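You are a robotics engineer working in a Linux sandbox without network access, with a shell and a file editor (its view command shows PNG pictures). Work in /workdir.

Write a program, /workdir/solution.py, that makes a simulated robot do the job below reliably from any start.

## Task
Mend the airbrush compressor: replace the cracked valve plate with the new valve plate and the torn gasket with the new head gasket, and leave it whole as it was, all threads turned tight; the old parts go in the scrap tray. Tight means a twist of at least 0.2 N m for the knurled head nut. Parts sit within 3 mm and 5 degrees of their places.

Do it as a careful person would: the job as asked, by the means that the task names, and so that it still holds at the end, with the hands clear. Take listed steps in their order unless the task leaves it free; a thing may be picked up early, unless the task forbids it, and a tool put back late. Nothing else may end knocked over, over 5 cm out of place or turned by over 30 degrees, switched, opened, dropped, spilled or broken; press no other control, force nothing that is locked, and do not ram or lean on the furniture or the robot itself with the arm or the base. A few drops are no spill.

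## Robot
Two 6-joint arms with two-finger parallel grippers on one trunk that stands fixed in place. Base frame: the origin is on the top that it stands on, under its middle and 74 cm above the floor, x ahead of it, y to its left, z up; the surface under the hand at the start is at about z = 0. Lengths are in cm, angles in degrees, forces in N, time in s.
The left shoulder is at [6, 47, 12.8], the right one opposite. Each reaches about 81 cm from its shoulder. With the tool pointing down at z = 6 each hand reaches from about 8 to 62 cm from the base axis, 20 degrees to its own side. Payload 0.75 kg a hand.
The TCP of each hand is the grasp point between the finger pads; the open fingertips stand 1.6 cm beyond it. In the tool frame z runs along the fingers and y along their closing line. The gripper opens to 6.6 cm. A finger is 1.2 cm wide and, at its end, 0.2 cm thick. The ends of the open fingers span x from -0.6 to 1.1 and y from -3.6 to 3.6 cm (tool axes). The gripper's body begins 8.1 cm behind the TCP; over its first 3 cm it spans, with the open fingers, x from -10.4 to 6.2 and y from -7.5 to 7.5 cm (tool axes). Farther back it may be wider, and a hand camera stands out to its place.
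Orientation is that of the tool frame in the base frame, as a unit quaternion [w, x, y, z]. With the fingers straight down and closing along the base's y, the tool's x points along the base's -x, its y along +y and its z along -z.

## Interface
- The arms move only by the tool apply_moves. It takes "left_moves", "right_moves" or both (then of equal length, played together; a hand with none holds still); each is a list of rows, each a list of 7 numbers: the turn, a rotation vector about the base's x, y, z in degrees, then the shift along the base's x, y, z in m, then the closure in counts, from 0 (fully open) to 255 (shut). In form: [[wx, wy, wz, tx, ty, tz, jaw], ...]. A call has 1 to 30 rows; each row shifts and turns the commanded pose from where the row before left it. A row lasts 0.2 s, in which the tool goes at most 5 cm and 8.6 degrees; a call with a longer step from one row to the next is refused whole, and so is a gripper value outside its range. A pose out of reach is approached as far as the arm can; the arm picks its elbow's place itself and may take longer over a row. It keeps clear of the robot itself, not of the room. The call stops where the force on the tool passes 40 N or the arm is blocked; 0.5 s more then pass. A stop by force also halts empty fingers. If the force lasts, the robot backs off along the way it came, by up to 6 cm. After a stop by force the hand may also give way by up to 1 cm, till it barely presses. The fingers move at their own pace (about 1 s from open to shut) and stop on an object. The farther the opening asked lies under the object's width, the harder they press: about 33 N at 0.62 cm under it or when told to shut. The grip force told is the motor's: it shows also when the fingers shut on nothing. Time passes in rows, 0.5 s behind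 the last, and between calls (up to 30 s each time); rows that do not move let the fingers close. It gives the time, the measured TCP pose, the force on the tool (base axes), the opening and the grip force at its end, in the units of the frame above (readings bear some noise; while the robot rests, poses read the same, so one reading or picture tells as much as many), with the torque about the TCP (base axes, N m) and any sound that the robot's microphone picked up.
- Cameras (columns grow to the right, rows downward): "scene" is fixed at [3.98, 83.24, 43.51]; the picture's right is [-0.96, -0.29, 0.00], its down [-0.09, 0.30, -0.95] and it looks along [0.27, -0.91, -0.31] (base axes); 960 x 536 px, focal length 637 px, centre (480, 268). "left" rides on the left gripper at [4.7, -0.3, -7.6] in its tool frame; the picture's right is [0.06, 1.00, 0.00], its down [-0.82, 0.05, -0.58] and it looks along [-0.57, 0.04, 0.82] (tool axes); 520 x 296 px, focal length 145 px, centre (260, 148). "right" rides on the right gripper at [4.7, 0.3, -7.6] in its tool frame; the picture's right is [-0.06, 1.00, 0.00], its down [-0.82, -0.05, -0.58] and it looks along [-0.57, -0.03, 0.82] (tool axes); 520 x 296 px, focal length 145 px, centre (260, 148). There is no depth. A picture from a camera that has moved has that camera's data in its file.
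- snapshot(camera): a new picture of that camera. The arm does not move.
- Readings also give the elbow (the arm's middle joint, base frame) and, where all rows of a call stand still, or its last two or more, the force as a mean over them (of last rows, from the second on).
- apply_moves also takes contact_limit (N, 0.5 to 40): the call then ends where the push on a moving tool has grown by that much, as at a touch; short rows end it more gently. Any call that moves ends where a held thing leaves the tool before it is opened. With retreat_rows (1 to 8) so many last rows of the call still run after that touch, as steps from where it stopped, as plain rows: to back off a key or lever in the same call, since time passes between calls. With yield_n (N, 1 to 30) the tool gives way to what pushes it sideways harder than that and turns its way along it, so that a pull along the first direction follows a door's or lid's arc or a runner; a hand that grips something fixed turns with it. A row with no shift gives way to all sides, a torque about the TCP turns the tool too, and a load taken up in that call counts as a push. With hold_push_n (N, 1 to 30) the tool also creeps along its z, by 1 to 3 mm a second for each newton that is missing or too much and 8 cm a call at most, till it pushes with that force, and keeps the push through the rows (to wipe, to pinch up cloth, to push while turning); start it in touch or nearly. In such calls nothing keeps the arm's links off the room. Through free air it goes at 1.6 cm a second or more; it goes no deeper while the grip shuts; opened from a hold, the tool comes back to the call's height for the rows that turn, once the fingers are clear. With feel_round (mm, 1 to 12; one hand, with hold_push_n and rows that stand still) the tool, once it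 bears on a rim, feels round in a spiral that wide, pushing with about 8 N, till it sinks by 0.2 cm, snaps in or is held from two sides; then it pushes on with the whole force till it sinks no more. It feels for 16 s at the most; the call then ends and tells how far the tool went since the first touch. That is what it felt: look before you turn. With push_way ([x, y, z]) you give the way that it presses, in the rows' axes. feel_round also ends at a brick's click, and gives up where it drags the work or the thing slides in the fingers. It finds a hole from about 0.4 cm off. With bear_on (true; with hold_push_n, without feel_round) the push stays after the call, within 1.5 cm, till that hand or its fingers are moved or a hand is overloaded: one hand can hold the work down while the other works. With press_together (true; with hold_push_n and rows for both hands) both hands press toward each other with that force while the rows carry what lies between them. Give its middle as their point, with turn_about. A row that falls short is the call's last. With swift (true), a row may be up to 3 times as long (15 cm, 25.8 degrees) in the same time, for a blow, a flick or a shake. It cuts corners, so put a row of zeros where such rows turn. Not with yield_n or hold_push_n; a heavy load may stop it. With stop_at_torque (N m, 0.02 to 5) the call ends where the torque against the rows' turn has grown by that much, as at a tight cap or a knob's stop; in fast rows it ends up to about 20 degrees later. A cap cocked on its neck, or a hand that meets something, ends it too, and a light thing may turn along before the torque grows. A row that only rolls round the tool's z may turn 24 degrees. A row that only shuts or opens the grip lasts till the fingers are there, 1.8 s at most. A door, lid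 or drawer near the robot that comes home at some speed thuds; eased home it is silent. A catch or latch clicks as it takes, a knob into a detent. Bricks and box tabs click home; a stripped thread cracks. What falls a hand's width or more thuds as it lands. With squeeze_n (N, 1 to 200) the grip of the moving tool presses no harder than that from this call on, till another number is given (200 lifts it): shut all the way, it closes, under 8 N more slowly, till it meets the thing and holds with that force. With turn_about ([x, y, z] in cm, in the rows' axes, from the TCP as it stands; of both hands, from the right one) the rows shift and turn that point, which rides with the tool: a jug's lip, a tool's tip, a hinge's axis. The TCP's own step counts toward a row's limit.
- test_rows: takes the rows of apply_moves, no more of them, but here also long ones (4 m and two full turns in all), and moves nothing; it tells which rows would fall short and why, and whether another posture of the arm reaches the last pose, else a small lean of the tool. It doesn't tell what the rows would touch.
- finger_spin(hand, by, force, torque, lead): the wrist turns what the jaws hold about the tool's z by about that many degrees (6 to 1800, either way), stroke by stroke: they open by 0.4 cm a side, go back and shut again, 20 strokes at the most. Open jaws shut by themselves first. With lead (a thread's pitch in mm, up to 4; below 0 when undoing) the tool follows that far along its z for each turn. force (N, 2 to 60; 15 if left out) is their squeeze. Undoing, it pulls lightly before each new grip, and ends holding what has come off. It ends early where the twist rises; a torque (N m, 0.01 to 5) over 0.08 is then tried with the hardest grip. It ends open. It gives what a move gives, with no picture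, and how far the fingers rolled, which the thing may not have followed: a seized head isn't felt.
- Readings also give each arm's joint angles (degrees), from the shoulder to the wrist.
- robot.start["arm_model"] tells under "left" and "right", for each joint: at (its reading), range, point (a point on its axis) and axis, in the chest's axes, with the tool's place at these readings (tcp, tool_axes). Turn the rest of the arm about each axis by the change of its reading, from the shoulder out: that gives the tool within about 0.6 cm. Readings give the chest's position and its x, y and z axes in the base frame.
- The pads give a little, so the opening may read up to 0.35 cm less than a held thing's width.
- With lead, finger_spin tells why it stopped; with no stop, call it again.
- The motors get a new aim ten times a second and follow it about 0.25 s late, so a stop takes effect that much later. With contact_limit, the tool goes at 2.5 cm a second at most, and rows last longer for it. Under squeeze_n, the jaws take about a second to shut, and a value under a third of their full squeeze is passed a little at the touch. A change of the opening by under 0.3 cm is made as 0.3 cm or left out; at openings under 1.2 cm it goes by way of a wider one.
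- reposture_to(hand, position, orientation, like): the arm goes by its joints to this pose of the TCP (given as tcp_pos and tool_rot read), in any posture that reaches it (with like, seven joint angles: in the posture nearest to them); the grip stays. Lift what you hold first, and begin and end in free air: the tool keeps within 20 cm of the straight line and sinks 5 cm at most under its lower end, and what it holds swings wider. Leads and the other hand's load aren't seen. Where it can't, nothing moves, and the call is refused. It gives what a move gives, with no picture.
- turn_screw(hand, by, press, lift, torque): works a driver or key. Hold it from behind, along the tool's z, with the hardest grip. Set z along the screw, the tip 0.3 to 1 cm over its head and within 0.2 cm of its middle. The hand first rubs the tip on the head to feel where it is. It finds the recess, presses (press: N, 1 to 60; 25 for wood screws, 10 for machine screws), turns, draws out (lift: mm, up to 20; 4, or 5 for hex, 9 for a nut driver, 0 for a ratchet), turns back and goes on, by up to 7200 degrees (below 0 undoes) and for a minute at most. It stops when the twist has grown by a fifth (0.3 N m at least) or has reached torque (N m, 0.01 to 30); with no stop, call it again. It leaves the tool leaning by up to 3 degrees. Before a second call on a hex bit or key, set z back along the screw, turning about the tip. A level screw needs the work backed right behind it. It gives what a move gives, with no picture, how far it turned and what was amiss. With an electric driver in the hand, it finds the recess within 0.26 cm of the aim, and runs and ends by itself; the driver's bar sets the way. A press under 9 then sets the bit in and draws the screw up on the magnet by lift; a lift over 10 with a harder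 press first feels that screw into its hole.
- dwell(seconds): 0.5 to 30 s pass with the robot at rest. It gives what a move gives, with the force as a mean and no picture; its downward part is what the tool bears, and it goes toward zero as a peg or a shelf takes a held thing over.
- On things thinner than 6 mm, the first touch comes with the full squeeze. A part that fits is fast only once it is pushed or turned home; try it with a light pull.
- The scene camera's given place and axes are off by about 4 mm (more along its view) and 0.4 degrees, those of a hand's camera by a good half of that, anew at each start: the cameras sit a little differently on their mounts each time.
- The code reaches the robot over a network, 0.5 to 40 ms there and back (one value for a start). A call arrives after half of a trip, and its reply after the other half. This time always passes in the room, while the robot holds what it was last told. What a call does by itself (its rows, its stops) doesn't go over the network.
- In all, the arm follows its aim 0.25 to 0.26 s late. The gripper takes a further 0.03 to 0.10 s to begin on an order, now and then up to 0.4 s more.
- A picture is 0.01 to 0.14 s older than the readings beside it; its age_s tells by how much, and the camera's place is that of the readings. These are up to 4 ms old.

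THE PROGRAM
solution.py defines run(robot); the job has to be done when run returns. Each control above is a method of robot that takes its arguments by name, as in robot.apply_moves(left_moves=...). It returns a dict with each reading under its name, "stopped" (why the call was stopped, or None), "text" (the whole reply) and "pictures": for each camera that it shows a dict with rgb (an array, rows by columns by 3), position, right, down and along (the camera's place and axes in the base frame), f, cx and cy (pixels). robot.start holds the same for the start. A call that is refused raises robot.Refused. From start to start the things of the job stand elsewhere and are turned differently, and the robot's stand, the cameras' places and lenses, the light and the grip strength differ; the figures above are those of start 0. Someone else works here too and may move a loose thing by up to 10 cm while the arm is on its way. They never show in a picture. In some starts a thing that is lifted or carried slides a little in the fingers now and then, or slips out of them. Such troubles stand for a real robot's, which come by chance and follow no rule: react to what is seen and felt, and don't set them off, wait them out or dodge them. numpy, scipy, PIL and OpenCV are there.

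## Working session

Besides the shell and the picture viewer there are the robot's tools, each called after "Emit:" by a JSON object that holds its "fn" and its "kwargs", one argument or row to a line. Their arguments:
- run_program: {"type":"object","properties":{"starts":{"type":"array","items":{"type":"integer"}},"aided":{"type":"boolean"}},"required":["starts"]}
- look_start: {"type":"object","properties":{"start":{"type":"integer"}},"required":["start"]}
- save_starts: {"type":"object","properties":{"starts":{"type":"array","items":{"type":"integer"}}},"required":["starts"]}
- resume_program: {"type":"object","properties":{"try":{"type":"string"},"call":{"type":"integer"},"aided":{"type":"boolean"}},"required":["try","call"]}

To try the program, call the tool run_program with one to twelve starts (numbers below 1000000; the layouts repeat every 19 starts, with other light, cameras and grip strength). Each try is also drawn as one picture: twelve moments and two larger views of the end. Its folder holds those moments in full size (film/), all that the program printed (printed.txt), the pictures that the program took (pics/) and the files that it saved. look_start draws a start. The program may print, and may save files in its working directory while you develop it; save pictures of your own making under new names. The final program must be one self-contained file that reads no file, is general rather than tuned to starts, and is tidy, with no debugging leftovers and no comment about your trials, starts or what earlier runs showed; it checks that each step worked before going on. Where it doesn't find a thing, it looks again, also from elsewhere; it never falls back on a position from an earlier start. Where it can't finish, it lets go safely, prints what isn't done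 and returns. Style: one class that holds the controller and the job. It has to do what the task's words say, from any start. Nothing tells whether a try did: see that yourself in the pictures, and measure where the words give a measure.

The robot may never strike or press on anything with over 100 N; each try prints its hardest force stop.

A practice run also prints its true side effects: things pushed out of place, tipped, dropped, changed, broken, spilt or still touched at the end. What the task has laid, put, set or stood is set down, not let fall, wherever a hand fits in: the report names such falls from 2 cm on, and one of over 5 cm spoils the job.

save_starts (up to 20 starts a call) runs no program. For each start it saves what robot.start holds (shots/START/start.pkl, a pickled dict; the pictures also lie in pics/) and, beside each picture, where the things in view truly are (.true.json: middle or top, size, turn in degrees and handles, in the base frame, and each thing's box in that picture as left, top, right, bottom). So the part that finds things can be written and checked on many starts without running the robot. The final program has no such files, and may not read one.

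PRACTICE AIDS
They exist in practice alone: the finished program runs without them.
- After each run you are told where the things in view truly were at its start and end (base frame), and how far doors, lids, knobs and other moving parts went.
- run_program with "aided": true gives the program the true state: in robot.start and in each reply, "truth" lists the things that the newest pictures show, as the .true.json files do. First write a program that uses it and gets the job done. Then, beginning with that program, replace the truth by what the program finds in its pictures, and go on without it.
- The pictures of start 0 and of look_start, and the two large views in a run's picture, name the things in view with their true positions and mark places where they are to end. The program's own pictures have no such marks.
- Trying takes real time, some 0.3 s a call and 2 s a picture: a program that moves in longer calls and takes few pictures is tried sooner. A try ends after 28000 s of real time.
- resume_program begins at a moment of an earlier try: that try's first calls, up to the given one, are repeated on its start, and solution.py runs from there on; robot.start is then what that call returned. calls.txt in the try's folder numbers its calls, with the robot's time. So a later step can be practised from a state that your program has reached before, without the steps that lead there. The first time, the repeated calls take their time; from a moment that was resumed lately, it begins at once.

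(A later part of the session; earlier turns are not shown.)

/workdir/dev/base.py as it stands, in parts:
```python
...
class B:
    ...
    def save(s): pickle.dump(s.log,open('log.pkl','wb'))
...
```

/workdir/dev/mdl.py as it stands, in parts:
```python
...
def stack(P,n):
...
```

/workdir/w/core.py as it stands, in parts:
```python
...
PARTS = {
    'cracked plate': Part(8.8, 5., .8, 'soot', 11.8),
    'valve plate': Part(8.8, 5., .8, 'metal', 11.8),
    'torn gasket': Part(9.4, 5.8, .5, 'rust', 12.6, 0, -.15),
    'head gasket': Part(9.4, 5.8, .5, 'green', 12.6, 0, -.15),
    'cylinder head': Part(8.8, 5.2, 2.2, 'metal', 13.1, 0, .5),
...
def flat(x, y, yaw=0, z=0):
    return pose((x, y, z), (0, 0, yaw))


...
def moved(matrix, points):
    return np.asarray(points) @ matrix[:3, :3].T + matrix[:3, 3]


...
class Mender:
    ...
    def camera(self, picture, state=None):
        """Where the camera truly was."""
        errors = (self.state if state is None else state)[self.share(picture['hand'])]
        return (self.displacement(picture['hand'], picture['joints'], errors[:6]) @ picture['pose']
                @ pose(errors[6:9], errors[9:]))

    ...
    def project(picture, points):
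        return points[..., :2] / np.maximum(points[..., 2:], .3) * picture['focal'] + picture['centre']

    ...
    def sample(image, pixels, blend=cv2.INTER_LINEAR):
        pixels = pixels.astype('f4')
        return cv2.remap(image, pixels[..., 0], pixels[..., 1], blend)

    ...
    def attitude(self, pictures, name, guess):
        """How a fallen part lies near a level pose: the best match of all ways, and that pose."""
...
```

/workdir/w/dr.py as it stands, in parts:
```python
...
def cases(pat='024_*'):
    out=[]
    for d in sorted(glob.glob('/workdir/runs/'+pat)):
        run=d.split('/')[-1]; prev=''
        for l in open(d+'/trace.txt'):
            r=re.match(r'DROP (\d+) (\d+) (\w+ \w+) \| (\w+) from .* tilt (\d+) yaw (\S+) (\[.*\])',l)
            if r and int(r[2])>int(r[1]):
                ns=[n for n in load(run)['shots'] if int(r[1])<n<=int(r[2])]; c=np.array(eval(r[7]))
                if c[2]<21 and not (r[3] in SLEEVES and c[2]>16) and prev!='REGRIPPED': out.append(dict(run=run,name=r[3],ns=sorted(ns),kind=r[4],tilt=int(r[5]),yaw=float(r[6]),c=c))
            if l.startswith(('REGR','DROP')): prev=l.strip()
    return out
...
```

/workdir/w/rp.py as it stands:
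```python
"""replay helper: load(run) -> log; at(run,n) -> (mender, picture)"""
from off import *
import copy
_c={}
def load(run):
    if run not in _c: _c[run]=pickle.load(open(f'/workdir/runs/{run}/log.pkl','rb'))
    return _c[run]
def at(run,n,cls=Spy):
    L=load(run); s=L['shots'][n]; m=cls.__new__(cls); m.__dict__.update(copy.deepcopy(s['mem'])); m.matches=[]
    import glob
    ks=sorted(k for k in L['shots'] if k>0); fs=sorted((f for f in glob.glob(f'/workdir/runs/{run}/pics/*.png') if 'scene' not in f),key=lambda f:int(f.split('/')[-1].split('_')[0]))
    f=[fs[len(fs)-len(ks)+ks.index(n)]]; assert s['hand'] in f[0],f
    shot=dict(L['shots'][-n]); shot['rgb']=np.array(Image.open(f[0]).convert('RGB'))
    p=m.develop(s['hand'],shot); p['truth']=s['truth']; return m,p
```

```bash
cd /workdir/w; sed -n 1180,1460p core.py; cat mk.py; cat drop.py; cat tail.py
```

```text
        self.things[name] = before
        return any(self.plan(hand, name, holds, end) for end in ends)

    # ---------------------------------------------------------------- handling parts

    def carry(self, name, errand):
        """Does an errand with a part, in as many legs as it takes."""
        for _ in range(4):
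            if self.things[name][0] == {'park': 'table', 'fit': 'compressor', 'scrap': 'scrap tray'}[errand]:
                return
            hand, (hold, start, end), leg = self.route(name, errand)
            self.take_turn(hand)
            if name not in self.borne_by(hand):
                self.note(name, self.things[name][0], start)
                self.pick(hand, name, hold)
            {'park': self.set_down, 'fit': self.put_on_studs, 'scrap': self.put_in_tray}[leg](hand, name, end)
        raise LookupError(f'the {name} has not got to its place')

    def pick(self, hand, name, hold):
        bearer, high = self.things[name][0], self.where(name)[2, 3] > 10
        landmark = 'compressor' if bearer == 'compressor' else name
        doubt = .4 * (bearer == 'astray')       # about its height
        self.set_opening(hand, self.opening_for(name))
        self.travel(hand, raised(self.where(name) @ hold, self.headroom(self.where(name))))
        self.confirm(self.look(hand), landmark)
        self.lower(hand, self.level(name) @ hold, PARTS[name].height + .9)
        self.confirm(self.look(hand), landmark, .7)
        if self.lower(hand, self.level(name) @ hold, -doubt) > .7 + doubt:
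            self.snags += [self.level(name) @ hold] * (bearer != 'compressor')
            raise self.missed(name, 'is not free for the fingers')
        self.settle(hand, self.level(name) @ hold, .2, 0)
        self.shut(hand, name)
        grip = twist_of(inv(hold) @ inv(self.level(name)) @ self.tool(hand))
        noted = self.things[name]
        self.things[name] = (hand, inv(hold @ pose(grip[:3] * [1, 0, 1], grip[3:] * [0, 1, 0])))
        if not self.lift(hand, self.headroom(self.where(name)) if high else 1.5, .06 * high):
            self.lower(hand, self.frame(bearer) @ noted[1] @ hold, 0, slack=.1)
            self.things[name] = noted
            raise LookupError(f'the {name} does not come off')
        self.sight(self.look(hand), name)

    def level(self, name):
        """A thing's pose, taken as level unless it plainly is not."""
        place = self.where(name)
        return place if tilt_of(place) > 4 else flat(*place[:2, 3], bearing(place[:, 0]), place[2, 3])

    def tool_for(self, name, place):
        """The tool pose that puts the held part at that place."""
        return place @ inv(self.things[name][1])

    def let_go(self, hand, name, bearer, place, room):
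        tool = self.tool_for(name, place)
        self.note(name, bearer, place)
        self.open_to(hand, PARTS[name].width + room)
        self.settle(hand, tool, .2, .05)
        self.lift(hand, PARTS[name].height + 1.5)

    def set_down(self, hand, name, place, in_tray=False):
        self.travel(hand, raised(self.tool_for(name, place), 3.5))
        self.sight(self.look(hand), name)
        if self.lower(hand, self.tool_for(name, place), -1) > (1.3 if in_tray else .8):
            self.free[norm(GRID - place[:3, 3], axis=-1) < 4] = False
            raise LookupError(f'something is in the way of the {name}')
        self.let_go(hand, name, 'table', self.level(name), .7 if in_tray else 1.4)
        if tilt_of(place) > 4:
            raise self.missed(name, 'has been left to topple')
        self.confirm(self.look(hand), name)

    def put_in_tray(self, hand, name, place):
        self.set_down(hand, name, place, True)
        if not self.scrapped(name):
            raise LookupError(f'the {name} is not in the tray')

    def scrapped(self, name):
        """Looks where the tray is now, and whether the part lies in it."""
        self.review('scrap tray')
        if self.in_tray(self.corners(name)):
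            self.note(name, 'scrap tray', self.where(name))
        return self.things[name][0] == 'scrap tray'

    def scrap(self, name):
        if not self.scrapped(name):
            self.carry(name, 'scrap')

    def put_on_studs(self, hand, name, place):
        """Brings the held part over the studs, feels it onto them, lets it down and checks that it sits."""
        seat = inv(self.where('compressor')) @ place
        entry = STUD_TIP - seat[2, 3]

        def goal(aside=(0, 0)):
            return self.tool_for(name, self.where('compressor') @ seat @ flat(*aside))

        def watch():
            picture = self.look(hand)
            self.sight(picture, name)
            self.confirm(picture, 'compressor')

        self.travel(hand, raised(goal(), entry + 1.9))
        for aside in PROBES:
            watch()
            self.lower(hand, goal(aside), entry + 1, .3)
            watch()
            self.lower(hand, goal(aside), entry + .45, .15, lean=False)
            watch()
            self.settle(hand, goal(aside), .05, -.03)
            height = self.lower(hand, goal(aside), entry - .7, .15, lean=False)
            if self.is_round(name):
                holes = [(0, 0, 0)]
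                if height > entry + .15:    # it hangs lower in the fingers than was thought
                    self.note(name, hand, raised(self.where(name), entry - height))
            else:
                holes = [(-STUD, 0, 0), (STUD, 0, 0)]
                self.sight(self.look(hand), name)
            if moved(self.where(name), holes)[:, 2].max() < STUD_TIP - .4:
                break
            self.lift(hand, 2.2)
        else:
            raise self.missed(name, 'does not go onto the studs')
        if self.lower(hand, goal(aside), -1, .7, .08, False) > (.35 if name in NUTS else .5):
            raise LookupError(f'the {name} sticks on the studs')
        self.let_go(hand, name, 'compressor', self.where('compressor') @ seat, 1.4)
        if not self.sits(self.look(hand), name):
            raise self.missed(name, 'is not seen in its place')

    # ---------------------------------------------------------------- turning nuts

    def reach_nut(self, name, way):
        """Sets the open fingers round a nut, wound back for a stroke. Returns the hand."""
        hand = self.nearest(self.where(name))[0]

        def goal(height=0):
            middle = self.middle(name, self.where(name))
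            tool = self.reachable(hand, self.from_stance(hand, (*middle + [0, 0, .6], 0, 0, -160 * way)))
            return raised(pose(middle - tool[:3, 3] - .6 * tool[:3, 2]) @ tool, height)

        self.take_turn(hand)
        self.set_opening(hand, 4.2)
        self.travel(hand, goal(3.8))
        self.confirm(self.look(hand), 'compressor')
        self.lower(hand, goal(), 1.9)
        self.confirm(self.look(hand), 'compressor')
        if self.lower(hand, goal(), 0) > .4:
            raise self.missed(name, 'is not free for the fingers')
        self.settle(hand, goal(), .12)
        return hand

    def roll(self, hand, by, stride=23., pitch=0., **options):
        """Rolls the tool counter-clockwise (seen from above) about its own axis, following a thread."""
        angles = np.linspace(0, -by, int(abs(by) / stride) + 2)[1:]
        aims = [self.aim[hand] @ flat(0, 0, angle, pitch * angle / 360) for angle in angles]
        stopped = self.play(hand, aims, 23.9, **options)
        if stopped:
            raise LookupError(f'the {hand} hand did not finish its turn ({stopped})')

    def wind(self, name, by):
        """Notes that a nut has been turned clockwise."""
        self.wound[name] += by
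        self.things[name] = ('compressor', raised(self.seat(name), THREAD * np.clip(1 - self.wound[name] / TURNS, 0, 1)))

    def rewind(self, hand, name, by, axis, within):
        """Opens the fingers, rolls them back and sets them round the nut's axis again."""
        self.open_to(hand, 3.6)
        self.roll(hand, by)
        goal = self.tool(hand)
        goal[:3, 3] = *axis, self.middle(name, self.where(name))[2] + .6
        self.settle(hand, goal, within)

    def twist(self, hand):
        """The torque against a clockwise roll, with the wrist's friction."""
        return -self.read_pose(hand)[:3, 2] @ self.reading[hand + '_ft_torque']

    def unscrew(self, name):
        if self.things[name][0] == 'compressor':
            hand, tight = self.reach_nut(name, 1), True
            axis = self.tool(hand)[:2, 3]
            while self.wound[name] > -STROKE / 2:
                self.shut(hand, name, 200 if tight else 15)
                self.roll(hand, STROKE, 6 if tight else 23, PITCH)
                self.wind(name, -STROKE)
                self.rewind(hand, name, -STROKE, axis, .22)
                tight = False
            self.lift(hand, 2.5)
        self.wound[name] = 0
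        self.carry(name, 'park')

    def stroke(self, hand, name, friction):
        """Turns a nut clockwise, by smaller steps the nearer its seat. True once it bears the full twist.

        The light compressor may turn along with a tight nut, so less twist is asked the longer the strain lasts.
        """
        self.shut(hand, name, 10)
        track, steps, twists, strain = [], [], [0], 0
        while sum(steps) < STROKE:
            near = strain or self.wound[name] > .85 * TURNS
            steps.append(min(1.5 if twists[-1] > .1 else 6 if near else 45, STROKE - sum(steps)))
            self.roll(hand, -steps[-1], 9, PITCH, squeeze_n=200 if near else 10)
            self.wind(name, steps[-1])
            track.append(self.tool(hand)[:2, 3])
            twists.append(self.twist(hand) - friction)
            strain += steps[-1] * (twists[-1] > .16)
            if min(twists[-2:]) > TIGHT - .002 * strain:
                return True
            if strain > 45 or self.reading[hand + '_grip_width'] < PARTS[name].width - .42:
                raise LookupError(f'the {name} is not held well enough')
        self.rewind(hand, name, STROKE, np.average(track, 0, steps), .12)      # the hand has circled round the axis
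        return False

    def screw_on(self, name):
        self.carry(name, 'fit')
        hand, idling = self.reach_nut(name, -1), []
        for _ in range(5):
            self.roll(hand, -1.5)
            idling.append(self.twist(hand))
        if not any(self.stroke(hand, name, max(np.median(idling), .08)) for _ in range(10)):
            raise LookupError(f'the {name} does not get tight')
        self.open_to(hand, 3.6)
        self.lift(hand, 2.5)
        if self.wound[name] < .6 * TURNS:
            self.unscrew(name)
            raise LookupError(f'the {name} jammed before it was down')
        self.wind(name, TURNS)
        self.sight(self.look(hand), 'compressor')
        self.stand_aside(hand)

    # ---------------------------------------------------------------- the job

    def steps(self):
        """What is to be done, in order: its wording, its method and that one's arguments."""
        return ([('look round', self.survey)]
                + [(f'take the {name} off', self.unscrew, name) for name in NUTS]
                + [(f'take the {name} off', self.carry, name, 'park') for name in SLEEVES + COVERS]
                + [(f'scrap the {name}', self.scrap, name) for name in SCRAP]
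                + [(f'fit the {name}', self.carry, name, 'fit') for name in SPARES + COVERS[::-1] + SLEEVES]
                + [(f'screw the {name} tight', self.screw_on, name) for name in NUTS])

    def free_hands(self):
        """Opens fingers that hold no part, and lays a held part down."""
        for hand in HANDS:
            if self.jaw[hand] == 255 and not self.borne_by(hand):
                self.open_to(hand, self.reading[hand + '_grip_width'] + 1.1)
            for name in self.borne_by(hand):
                place = inv(self.where('compressor')) @ self.where(name)
                if norm(place[:2, 3]) < 4:
                    self.lift(hand, self.headroom(place), .06)
                self.carry(name, 'park')

    def persist(self, step, *arguments):
        """Does a step; after a trouble frees the hands, finds what is lost and begins anew. True if it is done."""
        for _ in range(10):
            try:
                self.free_hands()
                while self.lost:
                    (self.review if self.lost[0] == 'compressor' else self.retrieve)(self.lost[0])
                    self.lost.pop(0)
                step(*arguments)
                return True
            except LookupError as trouble:
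                print(f'Once more: {trouble}.')
            except (RuntimeError, self.robot.Refused) as trouble:
                print(f'Giving up: {trouble}.')
                break
        self.lost.clear()
        return False

    def mend(self):
        steps = self.steps()
        while steps and self.persist(*steps[0][1:]):
            print(f'Done: {steps.pop(0)[0]}.')
        if steps:
            print(f'Not done: {", ".join(step[0] for step in steps)}.')
        for hand in HANDS:
            self.persist(self.stand_aside, hand)


def run(robot):
    Mender(robot).mend()
"""mk.py [run first [last]] | mk.py - 0 last | mk.py final"""
import sys,pickle,base64,zlib
a=sys.argv[1:]; src=open('/workdir/w/core.py').read()
if a[:1]!=['final']:
    first=int(a[1]) if len(a)>1 else 0; last=int(a[2]) if len(a)>2 else 99; call=0; state=''
    if a and a[0]!='-':
        call,mem=pickle.load(open(f'/workdir/runs/{a[0]}/log.pkl','rb'))['marks'][first]; state=base64.b64encode(zlib.compress(pickle.dumps(mem))).decode(); print('resume',a[0],'call',call)
    src+=open('/workdir/w/tail.py').read()+f'\nFIRST,LAST,CALL,STATE={first},{last},{call},"{state}"\n'
open('/workdir/solution.py','w').write(src); compile(src,'s','exec')

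# ---- experiment: let parts go at a random time after lifting and note how they land
class Skip(Exception): pass
class Slipper(_Rob):
    due = None
    def apply_moves(s, **kw):
        call = _Rob.__getattr__(s, 'apply_moves'); m = s.m
        key = [k for k in kw if k.endswith('_moves')][0]; hand = key[:-6]; held = m.borne_by(hand); rows = kw[key]
        if s.due is not None and held:
            k = max(0, int((s.due - m.reading['time']) / .2))
            if k < len(rows):
                s.due = None; jaw = int(255 * max(0, 1 - (PARTS[held[0]].width + .8) / OPEN))
                rows = (rows + [[0] * 7] * 3)[:k + 3]; rows = rows[:k] + [[*r[:6], jaw] for r in rows[k:]]
                r = call(**{key: rows[:30]}); m.reading = r; m.dropped = (held[0], m.where(held[0]), hand)
                r = dict(call(**{key: [[0] * 6 + [255]]})); r['stopped'] = 'the held thing left the tool'
                if m.__class__.grips(type('X', (), dict(reading=r))(), hand, held[0]): r[hand + '_grip_width'] = 0.; _say('REGRIPPED')
                return r
        return call(**kw)
class Drop(Dev):
    def pick(s, hand, name, hold):
        s.arm = (name, s.things[name][0] == 'compressor', s.phase) not in s.done; s.key = (name, s.things[name][0] == 'compressor', s.phase)
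        s.arm &= not any(k[0] == name and k[2] == s.phase for k in s.done); s.arm &= s.rng.random() < SHARE
        super().pick(hand, name, hold)
    def shut(s, hand, name, *a):
        super().shut(hand, name, *a)
        if getattr(s, 'arm', 0):
            s.arm = False; s.done.add(s.key); s.robot.due = s.reading['time'] + s.rng.uniform(*((3, 12) if s.key[1] else (2, 9)))
    def lower(s, hand, goal, until, *a, **k):
        if s.borne_by(hand) and (until < 0 or goal[2, 3] < 10): s.robot.due = None
        return super().lower(hand, goal, until, *a, **k)
    def free_hands(s):
        s.robot.due = None; super().free_hands()
    def truth_of(s, name):
        others = [moved(s.where(n), (0, 0, PARTS[n].height / 2)) for n in s.things if n != name and _TN.get(n, n) == _TN.get(name, name)] + s.old
        return [t for t in s.robot.truth if t['name'] == _TN.get(name, name) and not any(norm(np.subtract(t['centre'], c)) < 1.1 for c in others)]
    def retrieve(s, name):
        if getattr(s, 'dropped', None):
            name, at, hand = s.dropped; s.dropped = None; s.robot.dwell(seconds=3); C = s.where('compressor')
            s.robot.snapshot(camera='scene'); T = s.truth_of(name)
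            if not T:
                for p in s.views(hand, at, 26, (0, 90, -90)):
                    T = s.truth_of(name)
                    if T: break
            t = T[0] if T else None; n0 = s.robot.n
            if t:
                c = moved(inv(C), t['centre']); seat = s.destination(name, 'fit')
                home = norm(np.array(t['centre']) - moved(seat, (0, 0, PARTS[name].height / 2))) < .8 and t['tilt'] < 5
                plain = t['tilt'] < 3 and t['centre'][2] < PARTS[name].height / 2 + .2
                if COLLECT and not home and 0 < t['centre'][0] < 50:
                    place = flat(*t['centre'][:2])
                    for p in s.views(s.nearest(place)[0], place, max(16, t['centre'][2] + 7), (0, 70, -70)): pass
                line = ('DROP', n0, s.robot.n, name, '|', 'home' if home else 'plain' if plain else 'ODD', 'from', moved(inv(C), at[:3, 3]), 'to', c, 'tilt', t['tilt'], 'yaw', t['yaw'], t['centre'])
            else: line = ('DROP', n0, s.robot.n, name, '|', 'UNSEEN from', moved(inv(C), at[:3, 3]))
            _say(*line); s.dump()
            if COLLECT and not (t and (home or plain)):
                if t: s.old.append(np.array(t['centre']))
                raise Skip(name)
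        super().retrieve(name)
def run(robot):
    rob = Slipper(robot, 0); m = rob.m = Drop(rob); m.shots = {}; m.marks = {}; m.old = []; m.done = set()
    m.rng = np.random.default_rng(SEED + int(abs(sum(robot.start['left_joint angles']) * 1000)))
    gone = []
    try:
        for k, st in enumerate(m.steps()):
            m.phase = k > 8; name = st[2] if len(st) > 2 else None
            if name in gone: continue
            if COLLECT and name in NUTS and k > 8: st = (st[0], m.carry, name, 'fit')
            try: ok = m.persist(*st[1:])
            except Skip: ok = None
            if not ok:
                _say('GONE', name, ok); _print('GONE', name, ok) if ok is False else 0
                if not COLLECT or name is None or m.borne_by('left') + m.borne_by('right'): break
                gone.append(name); m.things.pop(name, None); m.lost.clear()
                if name in ('valve plate', 'head gasket', 'cylinder head', 'head cover') and k > 8 or name in COVERS:
                    for n in PARTS:
                        if PARTS[n].seat > PARTS[name].seat and n not in SCRAP and n not in NUTS: PARTS[n] = PARTS[n]._replace(seat=PARTS[n].seat - PARTS[name].height)
    except Exception: _say(_tb.format_exc()); _print(_tb.format_exc()[-500:])
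    m.dump(); _print('END', rob.n, 'last step', k, 'gone', gone)


# ======================= development harness =======================
import pickle as _pk, copy as _cp, traceback as _tb, base64 as _b64, time as _tm, zlib as _zl
np.set_printoptions(precision=2, suppress=True, linewidth=200)
class _Rob:
    def __init__(s, r, n):
        s.r = r; s.n = n; s.start = r.start; s.Refused = r.Refused; s.truth = r.start.get('truth'); s.log = []; s.known = {}; s.tw = []
    def __getattr__(s, k):
        def call(**kw):
            r = getattr(s.r, k)(**kw); s.n += 1
            if 'truth' in r: s.truth = r['truth']
            s.log.append((s.n, k, kw, {a: b for a, b in r.items() if a != 'pictures'}))
            if k != 'snapshot' and (r.get('stopped') or 'heard' in r['text'] or 'short' in r['text']):
                _say('REPLY', s.n, r.get('stopped'), [l for l in r['text'].split('\n') if 'heard' in l or 'short' in l])
            return r
        return call
_out = open('trace.txt', 'w')
def _say(*a): _out.write(' '.join(map(str, a)) + '\n'); _out.flush()
_print = print
def print(*a): _say('>>', *a); _print(*a) if str(a[0]).startswith(('Once', 'Giving', 'Not')) else None
_TN = {'cracked plate': 'cracked valve plate', 'first sleeve': 'spacer sleeve', 'second sleeve': 'spacer sleeve', 'first nut': 'knurled head nut', 'second nut': 'knurled head nut'}
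class Dev(Mender):
    def mem(s): return _cp.deepcopy({k: v for k, v in s.__dict__.items() if k not in ('robot', 'reading', 'shots', 'marks')} | {'reading': {a: b for a, b in s.reading.items() if a not in ('pictures', 'truth', 'text')}})
    def look(s, hand):
        m = s.mem(); p = super().look(hand); s.shots[s.robot.n] = dict(mem=m, truth=s.robot.truth, hand=hand); p['n'] = s.robot.n; p['truth'] = s.robot.truth
        return p
    def develop(s, hand, shot):
        s.shots[-s.robot.n] = {k: v for k, v in shot.items() if k != 'rgb'}; return super().develop(hand, shot)
    def fit(s, *a):
        r = super().fit(*a); s.ms.append(round(float(r[0]), 2)); return r
    def err(s, name, truth):
        if not truth or (name != 'compressor' and name not in s.things): return ''
        P = s.where(name); C = s.where('compressor')
        if name == 'compressor':
            t = [t for t in truth if t['name'] == 'airbrush compressor']
            if t: s.ct = flat(*t[0]['centre'][:2], t[0]['yaw']) @ flat(0, 1.48)
            return 'off %s' % twist_of(inv(s.ct) @ C)[[0, 1, 5]] if t else ''
        c = moved(P, (0, 0, PARTS[name].height / 2)); t = [t for t in truth if t['name'] == _TN.get(name, name)]
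        if not t: return 'no truth'
        t = min(t, key=lambda t: norm(np.array(t['centre']) - c))
        if getattr(s, 'ct', None) is not None: c = moved(s.ct @ inv(C), c)
        return 'ERR %s true %s yaw %s tilt %s' % (c - t['centre'], t['centre'], t['yaw'], t['tilt'])
    def sight(s, picture, name, span=10):
        s.ms = []; b = s.where(name); ok = super().sight(picture, name, span)
        _say('  sight', picture.get('n'), name, s.things[name][0] if name in s.things else '', bool(ok), max(s.ms, default=0), len(s.ms), 'chg', twist_of(inv(b) @ s.where(name)), s.err(name, picture.get('truth')) if ok else '')
        return ok
    def search(s, pictures, name, *a):
        s.ms = []; ok = super().search(pictures, name, *a)
        _say('  search', pictures[-1].get('n'), name, bool(ok), max(s.ms, default=0), len(s.ms), twist_of(s.where(name)) if ok else '', s.err(name, pictures[-1].get('truth')) if ok else '')
        return ok
    def attitude(s, pictures, name, guess):
        r = super().attitude(pictures, name, guess); s.att = r[0]; return r
    def identify(s, pictures, name, guess):
        ok = super().identify(pictures, name, guess)
        _say('  identify', pictures[-1].get('n'), name, ok, '%.2f' % s.att, 'guess', guess[:3, 3], *((s.things[name][0], 'tilt %.0f' % tilt_of(s.where(name)), 'axis %.0f' % bearing(s.where(name)[:, 2]), s.err(name, pictures[-1].get('truth'))) if ok else ()))
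        return ok
    def lower(s, hand, goal, until, *a, **k):
        n = s.robot.n; h = super().lower(hand, goal, until, *a, **k); d = s.tool(hand)
        _say('  lower', s.robot.n, 'calls', s.robot.n - n, 'until %.2f got %.2f' % (until, h), 'miss', d[:2, 3] - goal[:2, 3], turn_of(d @ inv(goal)), 'F', s.reading[hand + '_wrist_force'])
        return h
    def lift(s, hand, by, *a):
        n = s.robot.n; b = s.tool(hand); ok = super().lift(hand, by, *a)
        _say('  lift', s.robot.n, 'calls', s.robot.n - n, ok, s.tool(hand)[:3, 3] - b[:3, 3], 'F', s.reading[hand + '_wrist_force'])
        return ok
    def travel(s, hand, goal, *a):
        super().travel(hand, goal, *a); d = s.tool(hand)
        _say('  travel', s.robot.n, hand, s.stance(hand, goal), 'miss', d[:3, 3] - goal[:3, 3], turn_of(d @ inv(goal)))
    def shut(s, hand, name, *a):
        try: super().shut(hand, name, *a)
        finally: _say('  shut', s.robot.n, name, s.reading[hand + '_grip_width'], s.reading[hand + '_finger_force'])
    def twist(s, hand):
        v = super().twist(hand); s.robot.tw.append('%.2f/%.2f' % (v, s.reading[hand + '_grip_width'])); return v
    def stroke(s, hand, name, friction, *a):
        p = s.tool(hand)[:3, 3]
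        try: return super().stroke(hand, name, friction, *a)
        finally: _say('  stroke', s.robot.n, 'at', p, 'friction %.2f wound %.0f' % (friction, s.wound[name]), *s.robot.tw); s.robot.tw = []
    def settle(s, hand, goal, *a):
        n = s.robot.n; b = s.tool(hand); super().settle(hand, goal, *a)
        if s.robot.n > n: _say('  settle', s.robot.n, 'calls', s.robot.n - n, b[:2, 3] - goal[:2, 3], s.tool(hand)[:2, 3] - goal[:2, 3], 'dz %.2f' % (s.tool(hand) - b)[2, 3])
    def route(s, name, errand):
        t = _tm.process_time(); r = super().route(name, errand); hand, (hold, a, b), leg = r
        _say(' route', name, errand, hand, leg, 'lean %.0f' % tilt_of(hold @ DOWN), 'to', b[:3, 3], '%.0f' % bearing(b[:, 0]), 'cpu %.1f' % (_tm.process_time() - t)); return r
    def steps(s):
        out = []
        for k, st in list(enumerate(super().steps()))[FIRST:LAST]:
            def go(*a, k=k, st=st):
                s.marks.setdefault(k, (s.robot.n, s.mem())); _say('STEP', k, st[0], 'call', s.robot.n, 'time', s.reading['time'])
                try: st[1](*a)
                finally: s.dump()
            out.append((st[0], go, *st[2:]))
        return out
    def dump(s): _pk.dump(dict(marks=s.marks, shots=s.shots, log=s.robot.log), open('log.pkl', 'wb'))
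def run(robot):
    rob = _Rob(robot, CALL)
    if STATE:
        m = Dev.__new__(Dev); m.__dict__.update(_pk.loads(_zl.decompress(_b64.b64decode(STATE)))); m.robot = rob
    else: m = Dev(rob)
    m.shots = {}; m.marks = {}
    try: m.mend()
    except Exception: _say(_tb.format_exc()); _print(_tb.format_exc()[-700:])
    _say('END', rob.n, m.reading['time'], m.state); m.dump(); _print('END', rob.n, m.reading['time'], 'last step', max(m.marks))
```

```bash
cd /workdir/w; ls ../runs | tail -40 | tr '\n' ' '; echo; grep -H -E "^DROP" ../runs/02[2345]*/trace.txt | grep -E "tilt 1[5-8][0-9]" | sed 's#../runs/##; s#/trace.txt##' | cut -c1-200; cat v6.py; cat dp.py; cat off.py
```

```text
021_start10 021_start11 021_start13 021_start2 021_start3 021_start5 021_start6 021_start8 022_start0 022_start12 022_start14 022_start16 022_start17 022_start3 022_start5 022_start9 023_start10 023_start11 023_start12 023_start13 023_start16 023_start17 023_start26 023_start3 024_start20 024_start21 024_start23 024_start24 024_start27 024_start28 024_start30 024_start32 024_start34 024_start37 025_start40 025_start41 025_start42 025_start43 025_start45 025_start47 
022_start0:DROP 118 first nut from [-8.09 -5.96 18.76] to [28.4, 24.4, 3.1] in compressor [-20.69  -7.46   3.1 ] tilt 180
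022_start12:DROP 195 second nut from [ 8.82  0.71 18.26] to [24.1, -16.9, 0.7] in compressor [15.34  5.21  0.7 ] tilt 180
022_start9:DROP 190 second nut from [ 2.99  0.08 21.04] to [30.0, 6.1, 17.1] in compressor [ 0.54  1.86 17.1 ] tilt 169
022_start9:DROP 271 second sleeve from [-15.93  -3.16  12.43] to [14.9, 16.6, 0.6] in compressor [-15.82  -6.55   0.6 ] tilt 180
024_start20:DROP 763 769 head gasket | ODD from [-7.73 -0.67 20.76] to [-23.36  -0.01   0.7 ] tilt 176 yaw 54.0 [35.4, 16.3, 0.7]
024_start21:DROP 749 757 head gasket | ODD from [ 0.09  0.27 19.69] to [ 6.63 14.11  2.5 ] tilt 180 yaw 177.0 [33.7, -14.4, 2.5]
024_start24:DROP 643 649 valve plate | ODD from [-0.22 -0.06 21.37] to [  6.39 -16.     1.2 ] tilt 161 yaw 155.0 [14.5, 5.6, 1.2]
024_start28:DROP 369 375 head cover | ODD from [-21.45  -1.07   9.78] to [-19.05  -3.8    1.  ] tilt 167 yaw -130.0 [15.9, 20.8, 1.0]
024_start32:DROP 421 427 first sleeve | ODD from [ 9.11 -3.35 17.6 ] to [ 10.49 -12.12   0.6 ] tilt 180 yaw -55.0 [23.7, -7.7, 0.6]
024_start34:DROP 114 120 first nut | ODD from [-8.63 -0.62 20.78] to [-2.61 -2.61 17.  ] tilt 169 yaw 45.0 [27.8, 6.5, 17.0]
025_start43:DROP 889 889 second sleeve | ODD from [ 3.1  -0.03 20.46] to [ 3.32  0.43 16.9 ] tilt 180 yaw -90.0 [29.7, -0.6, 16.9]
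025_start45:DROP 704 704 valve plate | ODD from [-0.23 -0.28 21.16] to [ -3.17 -15.64   1.1 ] tilt 163 yaw -155.0 [20.8, 19.7, 1.1]
from rp import *
run=sys.argv[1]; ims=[]
for n in map(int,sys.argv[3:]):
    m,p=at(run,n); name=sys.argv[2]
    if name not in m.things: name='compressor'
    m.sight(p,'compressor'); m.sight(p,name); print(n,m.matches)
    ims.append(overlay(m,p,['compressor',name],2,(110,0,410,296)))
    ims.append(cv2.cvtColor(cv2.resize((p['likeness'][...,SHADES.index(PARTS[name].colour)]*255).astype('u1'),None,fx=2,fy=2)[:,220:820],cv2.COLOR_GRAY2RGB))
Image.fromarray(np.vstack([np.hstack(ims[i:i+2]) for i in range(0,len(ims),2)])).save('/workdir/m.png')
"""planning on identified drop cases"""
from dr import *
from multiprocessing import Pool
def one(c):
    t=time.time(); mp=[at(c['run'],n) for n in c['ns']]; m=mp[-1][0]; P=[p for _,p in mp]; name=c['name']; m.snags=[]; m.clearance=1.7
    S=sorted([s for p in P[:1] for s in m.suspects(p,name)],key=lambda s:-s[0])
    cam=m.camera(P[0])[:3,3]
    def off(g):
        a=m.middle(name,g)-cam; b=c['c']-cam; return norm(np.cross(a/norm(a),b))
    rank=[k for k,s in enumerate(S) if off(s[1])<2.5 and abs(s[1][2,3]-c['c'][2])<6]
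    line='%s %d %s tilt %d at %s rank %s'%(c['run'][4:],c['ns'][0],name,c['tilt'],c['c'],rank[:1])
    if not rank: return line+' NOT SUSPECTED'
    ok=m.identify(P,name,S[rank[0]][1]); line+=' %.2f'%S[rank[0]][0]
    if not ok: return line+' NOT IDENTIFIED %.2f'%m.attitude(P,name,S[rank[0]][1])[0]
    m.lost=[]; line+=' %s tilt %.0f err %s'%(m.things[name][0],tilt_of(m.where(name)),(m.middle(name,m.where(name))-c['c']).round(1))
    if m.things[name][0]=='compressor': return line
    t=time.time(); full=core.LIMITS
    for k in range(len(full)):
        core.LIMITS=full[k:k+1]
        try:
            h,(hold,a,b),leg=m.route(name,'park'); line+=' | tier %d %s lean %.0f tool %.0f yaw %.0f'%(k,h,tilt_of(hold@DOWN),tilt_of(a@hold@DOWN),m.stance(h,a@hold)[5]); break
        except RuntimeError: pass
    else: line+=' | NO PLAN'
    core.LIMITS=full
    return line+' %.0fs'%(time.time()-t)
if __name__=='__main__':
    C=cases(); C.sort(key=lambda c:c['name'].split()[1])
    for l in Pool(2).imap(one,C): print(l)
import sys,pickle,json,time,importlib.util,numpy as np,cv2
from PIL import Image
np.set_printoptions(precision=2,suppress=True,linewidth=220)
sys.path.insert(0,'/workdir'); sys.path.insert(0,'/workdir/dev')
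import core
from core import *
from ut import sheet
class Fake:
    def __init__(s,start): s.start=pickle.load(open(f'/workdir/shots/{start%19}/start.pkl','rb'))
def overlay(m,pic,names,scale=2,crop=None):
    im=cv2.resize(pic['rgb'].astype('u1'),None,fx=scale,fy=scale,interpolation=cv2.INTER_CUBIC)
    for name in names:
        if name!='compressor' and name not in m.things: continue
        P=m.where(name); model=m.compressor_shapes() if name=='compressor' else [(c,s,l+P[2,3]) for c,s,l in m.part_shapes(name)]
        pts,px,n,i,o=m.edges(pic,model,inv(m.camera(pic))@P,m.scenery(pic,name))
        if not len(px): continue
        f,w=m.trace(pic,px,n,i,o,1.5); w=w/(1+(((px-f)*n).sum(1)/.45)**2)
        for u,k in zip(px,w): cv2.circle(im,tuple(((u+.5)*scale-.5).round().astype(int).tolist()),1,(255,0,255) if k>.3 else (255,255,0),-1)
    if crop: im=im[int(crop[1]*scale):int(crop[3]*scale),int(crop[0]*scale):int(crop[2]*scale)]
    return im
class Spy(Mender):
    def fit(s,*a):
        r=super().fit(*a); s.matches.append(round(r[0],2)); return r
    matches=[]
```

```bash
cd /workdir/w; cat rp.py; cat dr.py; grep -H -E "^DROP" ../runs/02[2345]*/trace.txt | grep -E "plate|gasket|cover|cylinder" | sed 's#../runs/##; s#/trace.txt##' | cut -c1-170 | grep -v "| home"
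```

```text
"""replay helper: load(run) -> log; at(run,n) -> (mender, picture)"""
from off import *
import copy
_c={}
def load(run):
    if run not in _c: _c[run]=pickle.load(open(f'/workdir/runs/{run}/log.pkl','rb'))
    return _c[run]
def at(run,n,cls=Spy):
    L=load(run); s=L['shots'][n]; m=cls.__new__(cls); m.__dict__.update(copy.deepcopy(s['mem'])); m.matches=[]
    import glob
    ks=sorted(k for k in L['shots'] if k>0); fs=sorted((f for f in glob.glob(f'/workdir/runs/{run}/pics/*.png') if 'scene' not in f),key=lambda f:int(f.split('/')[-1].split('_')[0]))
    f=[fs[len(fs)-len(ks)+ks.index(n)]]; assert s['hand'] in f[0],f
    shot=dict(L['shots'][-n]); shot['rgb']=np.array(Image.open(f[0]).convert('RGB'))
    p=m.develop(s['hand'],shot); p['truth']=s['truth']; return m,p
"""drop cases: list of (run,name,[picture numbers],truth)"""
from rp import *
import re,glob
TN={'cracked plate':'cracked valve plate','first sleeve':'spacer sleeve','second sleeve':'spacer sleeve','first nut':'knurled head nut','second nut':'knurled head nut'}
def cases(pat='024_*'):
    out=[]
    for d in sorted(glob.glob('/workdir/runs/'+pat)):
        run=d.split('/')[-1]; prev=''
        for l in open(d+'/trace.txt'):
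            r=re.match(r'DROP (\d+) (\d+) (\w+ \w+) \| (\w+) from .* tilt (\d+) yaw (\S+) (\[.*\])',l)
            if r and int(r[2])>int(r[1]):
                ns=[n for n in load(run)['shots'] if int(r[1])<n<=int(r[2])]; c=np.array(eval(r[7]))
                if c[2]<21 and not (r[3] in SLEEVES and c[2]>16) and prev!='REGRIPPED': out.append(dict(run=run,name=r[3],ns=sorted(ns),kind=r[4],tilt=int(r[5]),yaw=float(r[6]),c=c))
            if l.startswith(('REGR','DROP')): prev=l.strip()
    return out
if __name__=='__main__':
    ims=[]
    C=[c for c in cases() if c['kind']=='ODD' and (c['name'] in NUTS+SLEEVES)==(sys.argv[1]=='r')]
    for k,c in enumerate(C):
        m,p=at(c['run'],c['ns'][0]); q=moved(inv(m.camera(p)),c['c']); u=m.project(p,q); h=(3.5 if sys.argv[1]=='r' else 8)*p['focal']/q[2]
        im=cv2.warpAffine(p['rgb'].astype('u1'),np.array([[100/h,0,100-u[0]*100/h],[0,100/h,100-u[1]*100/h]]),(200,200),flags=cv2.INTER_CUBIC)
        cv2.putText(im,'%d %s %d z%.1f'%(k,c['name'][-6:],c['tilt'],c['c'][2]),(2,12),0,.45,(255,255,0),1); ims.append(im)
    while len(ims)%6: ims.append(ims[0]*0)
    Image.fromarray(np.vstack([np.hstack(ims[i:i+6]) for i in range(0,len(ims),6)])).save('/workdir/m%s.png'%sys.argv[1])
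022_start0:DROP 316 head cover from [ -7.48 -10.58  16.17] to [21.4, 13.0, 0.6] in compressor [ -7.81 -10.9    0.6 ] tilt 0
022_start0:DROP 359 cylinder head from [-0.06 -0.02 20.61] to [29.4, 2.7, 14.2] in compressor [-0.36 -0.23 14.2 ] tilt 0
024_start20:DROP 732 738 valve plate | ODD from [-17.47  -6.88  12.72] to [-23.35  -9.75   1.5 ] tilt 12 yaw -80.0 [27.1, 21.4, 1.5]
024_start20:DROP 763 769 head gasket | ODD from [-7.73 -0.67 20.76] to [-23.36  -0.01   0.7 ] tilt 176 yaw 54.0 [35.4, 16.3, 0.7]
024_start20:DROP 797 803 cylinder head | plain from [20.82 -3.79 12.04] to [23.44 -3.69  1.1 ] tilt 0 yaw -124.0 [7.7, -21.6, 1.1]
024_start20:DROP 900 906 head cover | ODD from [-0.18 -0.1  20.91] to [-0.42 -0.21 19.1 ] tilt 29 yaw -121.0 [23.2, -3.1, 19.1]
024_start21:DROP 403 409 head cover | plain from [29.52 -2.25  1.72] to [29.51 -2.58  0.6 ] tilt 0 yaw -124.0 [7.2, -23.3, 0.6]
024_start21:DROP 716 722 valve plate | ODD from [-9.54 -6.11 21.12] to [-13.51  -7.41   0.8 ] tilt 5 yaw -134.0 [27.9, 14.5, 0.8]
024_start21:DROP 749 757 head gasket | ODD from [ 0.09  0.27 19.69] to [ 6.63 14.11  2.5 ] tilt 180 yaw 177.0 [33.7, -14.4, 2.5]
024_start21:DROP 844 850 head cover | plain from [29.49 -2.3   1.54] to [29.61 -2.04  0.6 ] tilt 0 yaw -124.0 [7.2, -23.7, 0.6]
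024_start23:DROP 538 546 cylinder head | ODD from [ 13.7  -13.71  11.41] to [ -6.41 -30.83   2.6 ] tilt 90 yaw -78.0 [8.5, 3.3, 2.6]
024_start23:DROP 752 758 valve plate | plain from [ -8.51 -23.32   4.63] to [-14.38 -19.93   0.4 ] tilt 0 yaw -80.0 [20.1, 10.2, 0.4]
024_start23:DROP 864 870 head gasket | ODD from [-11.   -19.02   4.87] to [-14.45 -13.63   0.7 ] tilt 5 yaw -68.0 [26.4, 9.7, 0.7]
024_start24:DROP 643 649 valve plate | ODD from [-0.22 -0.06 21.37] to [  6.39 -16.     1.2 ] tilt 161 yaw 155.0 [14.5, 5.6, 1.2]
024_start24:DROP 674 680 head gasket | ODD from [-8.79 -3.39 21.13] to [-14.88  -4.47   0.7 ] tilt 4 yaw -116.0 [36.1, 16.5, 0.7]
024_start27:DROP 361 367 head cover | plain from [-12.9  -12.89   4.08] to [-11.72 -13.82   0.6 ] tilt 0 yaw -53.0 [15.4, 16.0, 0.6]
024_start27:DROP 690 696 valve plate | ODD from [-23.44  -6.08   8.86] to [-27.63  -6.73   2.  ] tilt 0 yaw -101.0 [27.7, 28.4, 2.0]
024_start27:DROP 717 723 head gasket | ODD from [-29.26   2.62   2.63] to [-29.36   2.67   1.9 ] tilt 0 yaw -101.0 [37.1, 26.7, 1.9]
024_start27:DROP 748 754 cylinder head | plain from [-11.46  -8.56  18.53] to [-16.14 -13.41   1.1 ] tilt 0 yaw -83.0 [17.4, 20.0, 1.1]
024_start27:DROP 847 853 head cover | plain from [ -6.97 -14.86   9.86] to [ -7.11 -14.9    0.6 ] tilt 0 yaw -50.0 [12.8, 12.1, 0.6]
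024_start28:DROP 369 375 head cover | ODD from [-21.45  -1.07   9.78] to [-19.05  -3.8    1.  ] tilt 167 yaw -130.0 [15.9, 20.8, 1.0]
024_start28:DROP 777 783 valve plate | ODD from [ 0.28  0.01 20.54] to [ 0.01 -0.53 19.4 ] tilt 0 yaw -63.0 [27.8, 5.5, 19.4]
024_start28:DROP 808 814 head gasket | ODD from [-14.09  17.07   8.08] to [-16.36  20.59   1.9 ] tilt 0 yaw -91.0 [38.7, 29.9, 1.9]
024_start28:DROP 838 844 cylinder head | ODD from [-4.39 -1.12 21.37] to [-18.18 -14.39   2.3 ] tilt 31 yaw -42.0 [7.0, 15.0, 2.3]
024_start30:DROP 335 341 head cover | plain from [-21.94  -1.33   3.82] to [-22.15  -1.6    0.6 ] tilt 0 yaw -51.0 [11.9, 18.3, 0.6]
024_start30:DROP 654 660 valve plate | ODD from [-16.69  15.7    7.19] to [-19.52  18.53   2.  ] tilt 0 yaw -106.0 [29.5, 28.8, 2.0]
024_start30:DROP 682 688 head gasket | ODD from [-12.01  24.29   2.57] to [-12.04  23.97   1.9 ] tilt 0 yaw -106.0 [38.4, 26.3, 1.9]
024_start30:DROP 714 720 cylinder head | ODD from [-13.02   5.43  18.31] to [-19.97   8.44   1.5 ] tilt 10 yaw -80.0 [21.3, 22.9, 1.5]
024_start30:DROP 746 752 head cover | plain from [-22.18  -1.33   6.1 ] to [-22.39  -1.88   0.6 ] tilt 0 yaw -50.0 [11.7, 18.4, 0.6]
024_start32:DROP 697 703 valve plate | ODD from [-12.3  -20.65   4.6 ] to [-17.29 -19.28   2.  ] tilt 0 yaw -97.0 [28.1, 20.6, 2.0]
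024_start32:DROP 727 733 head gasket | ODD from [-17.49 -11.72  11.54] to [-19.66 -10.28   1.9 ] tilt 0 yaw -98.0 [37.3, 19.2, 1.9]
024_start34:DROP 322 328 head cover | plain from [-0.01 13.65 11.49] to [-0.58 14.59  0.6 ] tilt 0 yaw 12.0 [39.0, 19.6, 0.6]
024_start34:DROP 744 750 valve plate | ODD from [ 0.09  0.12 20.93] to [-1.53 10.01  1.7 ] tilt 15 yaw -35.0 [35.7, 16.3, 1.7]
024_start34:DROP 778 784 head gasket | ODD from [ 0.04 -0.05 19.52] to [-0.28  0.12 13.4 ] tilt 0 yaw -33.0 [31.2, 7.4, 13.4]
024_start34:DROP 809 815 cylinder head | plain from [-17.32   3.86  13.31] to [-24.61   5.78   1.1 ] tilt 0 yaw -30.0 [14.2, 25.7, 1.1]
024_start37:DROP 490 496 torn gasket | ODD from [ 0.42 -3.92 20.77] to [ 0.37  0.03 18.2 ] tilt 11 yaw -98.0 [28.4, 7.3, 18.2]
024_start37:DROP 620 626 valve plate | ODD from [ 0.01  0.04 20.66] to [ 0.18 -0.01 19.4 ] tilt 0 yaw -97.0 [28.4, 7.5, 19.4]
024_start37:DROP 655 661 head gasket | ODD from [ 0.14  0.02 20.22] to [-0.89 -1.14 23.5 ] tilt 1 yaw -62.0 [27.4, 8.7, 23.5]
024_start37:DROP 686 692 cylinder head | plain from [-13.82  11.     2.02] to [-13.49  11.54   1.1 ] tilt 0 yaw -138.0 [41.5, 19.7, 1.1]
024_start37:DROP 2232 2232 head cover | UNSEEN from [ 0.27  0.03 20.14]
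025_start40:DROP 556 556 torn gasket | UNSEEN from [ 7.03  5.91 20.53]
025_start40:DROP 700 700 valve plate | ODD from [-0.32 -0.11 21.31] to [ -8.7 -30.8   2.5] tilt 90 yaw -20.0 [6.4, 24.4, 2.5]
025_start41:DROP 734 734 cylinder head | plain from [ 0.08 -0.01 20.73] to [0.6  8.71 1.1 ] tilt 0 yaw -70.0 [36.1, 3.8, 1.1]
025_start42:DROP 417 417 head cover | ODD from [ 14.99 -22.36   7.97] to [ 12.53 -18.87   1.3 ] tilt 16 yaw -91.0 [18.6, -16.7, 1.3]
025_start45:DROP 620 620 cracked plate | plain from [21.6  -7.86  1.38] to [21.62 -7.66  0.4 ] tilt 0 yaw -156.0 [10.0, -4.0, 0.4]
025_start45:DROP 704 704 valve plate | ODD from [-0.23 -0.28 21.16] to [ -3.17 -15.64   1.1 ] tilt 163 yaw -155.0 [20.8, 19.7, 1.1]
025_start45:DROP 924 924 cylinder head | ODD from [ 0.19 -0.01 20.67] to [ 0.12  0.2  20.1 ] tilt 0 yaw -133.0 [30.3, 6.6, 20.1]
025_start47:DROP 428 428 torn gasket | ODD from [-0.14  0.02 17.61] to [-0.22 -0.8  12.9 ] tilt 0 yaw -63.0 [27.6, 5.6, 12.9]
025_start47:DROP 796 796 cylinder head | plain from [-13.68 -14.69   1.66] to [-14.25 -15.97   1.1 ] tilt 0 yaw -63.0 [7.6, 10.8, 1.1]
025_start47:DROP 926 926 head cover | ODD from [-0.08 -0.12 21.15] to [-0.44 -0.77 19.6 ] tilt 0 yaw -63.0 [27.5, 5.8, 19.6]
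```

```bash
cd /workdir/w; cp core.py core_025.py; cat > fl.py <<'E'
from dr import *
from multiprocessing import Pool
def one(c):
    mp=[at(c['run'],n) for n in c['ns']]; m=mp[-1][0]; P=[p for _,p in mp]; name=c['name']
    guess=flat(*c['c'][:2],c['yaw'],max(0,c['c'][2]-PARTS[name].height/2))
    match,place=m.attitude(P,name,guess); ims=[]
    g=np.stack(np.meshgrid(np.arange(-5,5,.06),np.arange(-3.2,3.2,.06),[PARTS[name].height]),-1)[:,:,0]
    for p in P[-3:]:
        ims.append(m.sample(p['rgb'],m.project(p,moved(inv(m.camera(p))@place,g)),cv2.INTER_CUBIC).clip(0,255).astype('u1'))
    im=np.hstack(ims); cv2.putText(im,'%s %s t%d m%.2f'%(c['run'][-2:],name,c['tilt'],match),(2,12),0,.45,(255,255,0),1)
    return im
if __name__=='__main__':
    C=[c for c in cases() if c['name'] in ('valve plate','head cover','cylinder head')]; C.sort(key=lambda c:(c['name'],-c['tilt']))
    C=[c for n in ('valve plate','head cover','cylinder head') for c in [c for c in C if c['name']==n][:6]]
    I=Pool(2).map(one,C); I+= [I[0]*0]*(-len(I)%2)
    Image.fromarray(np.vstack([np.hstack(I[i:i+2]) for i in range(0,len(I),2)])).save('/workdir/m.png')
E
time python3 fl.py
```

```text
real	0m15.506s
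user	0m24.444s
sys	0m0.530s
```

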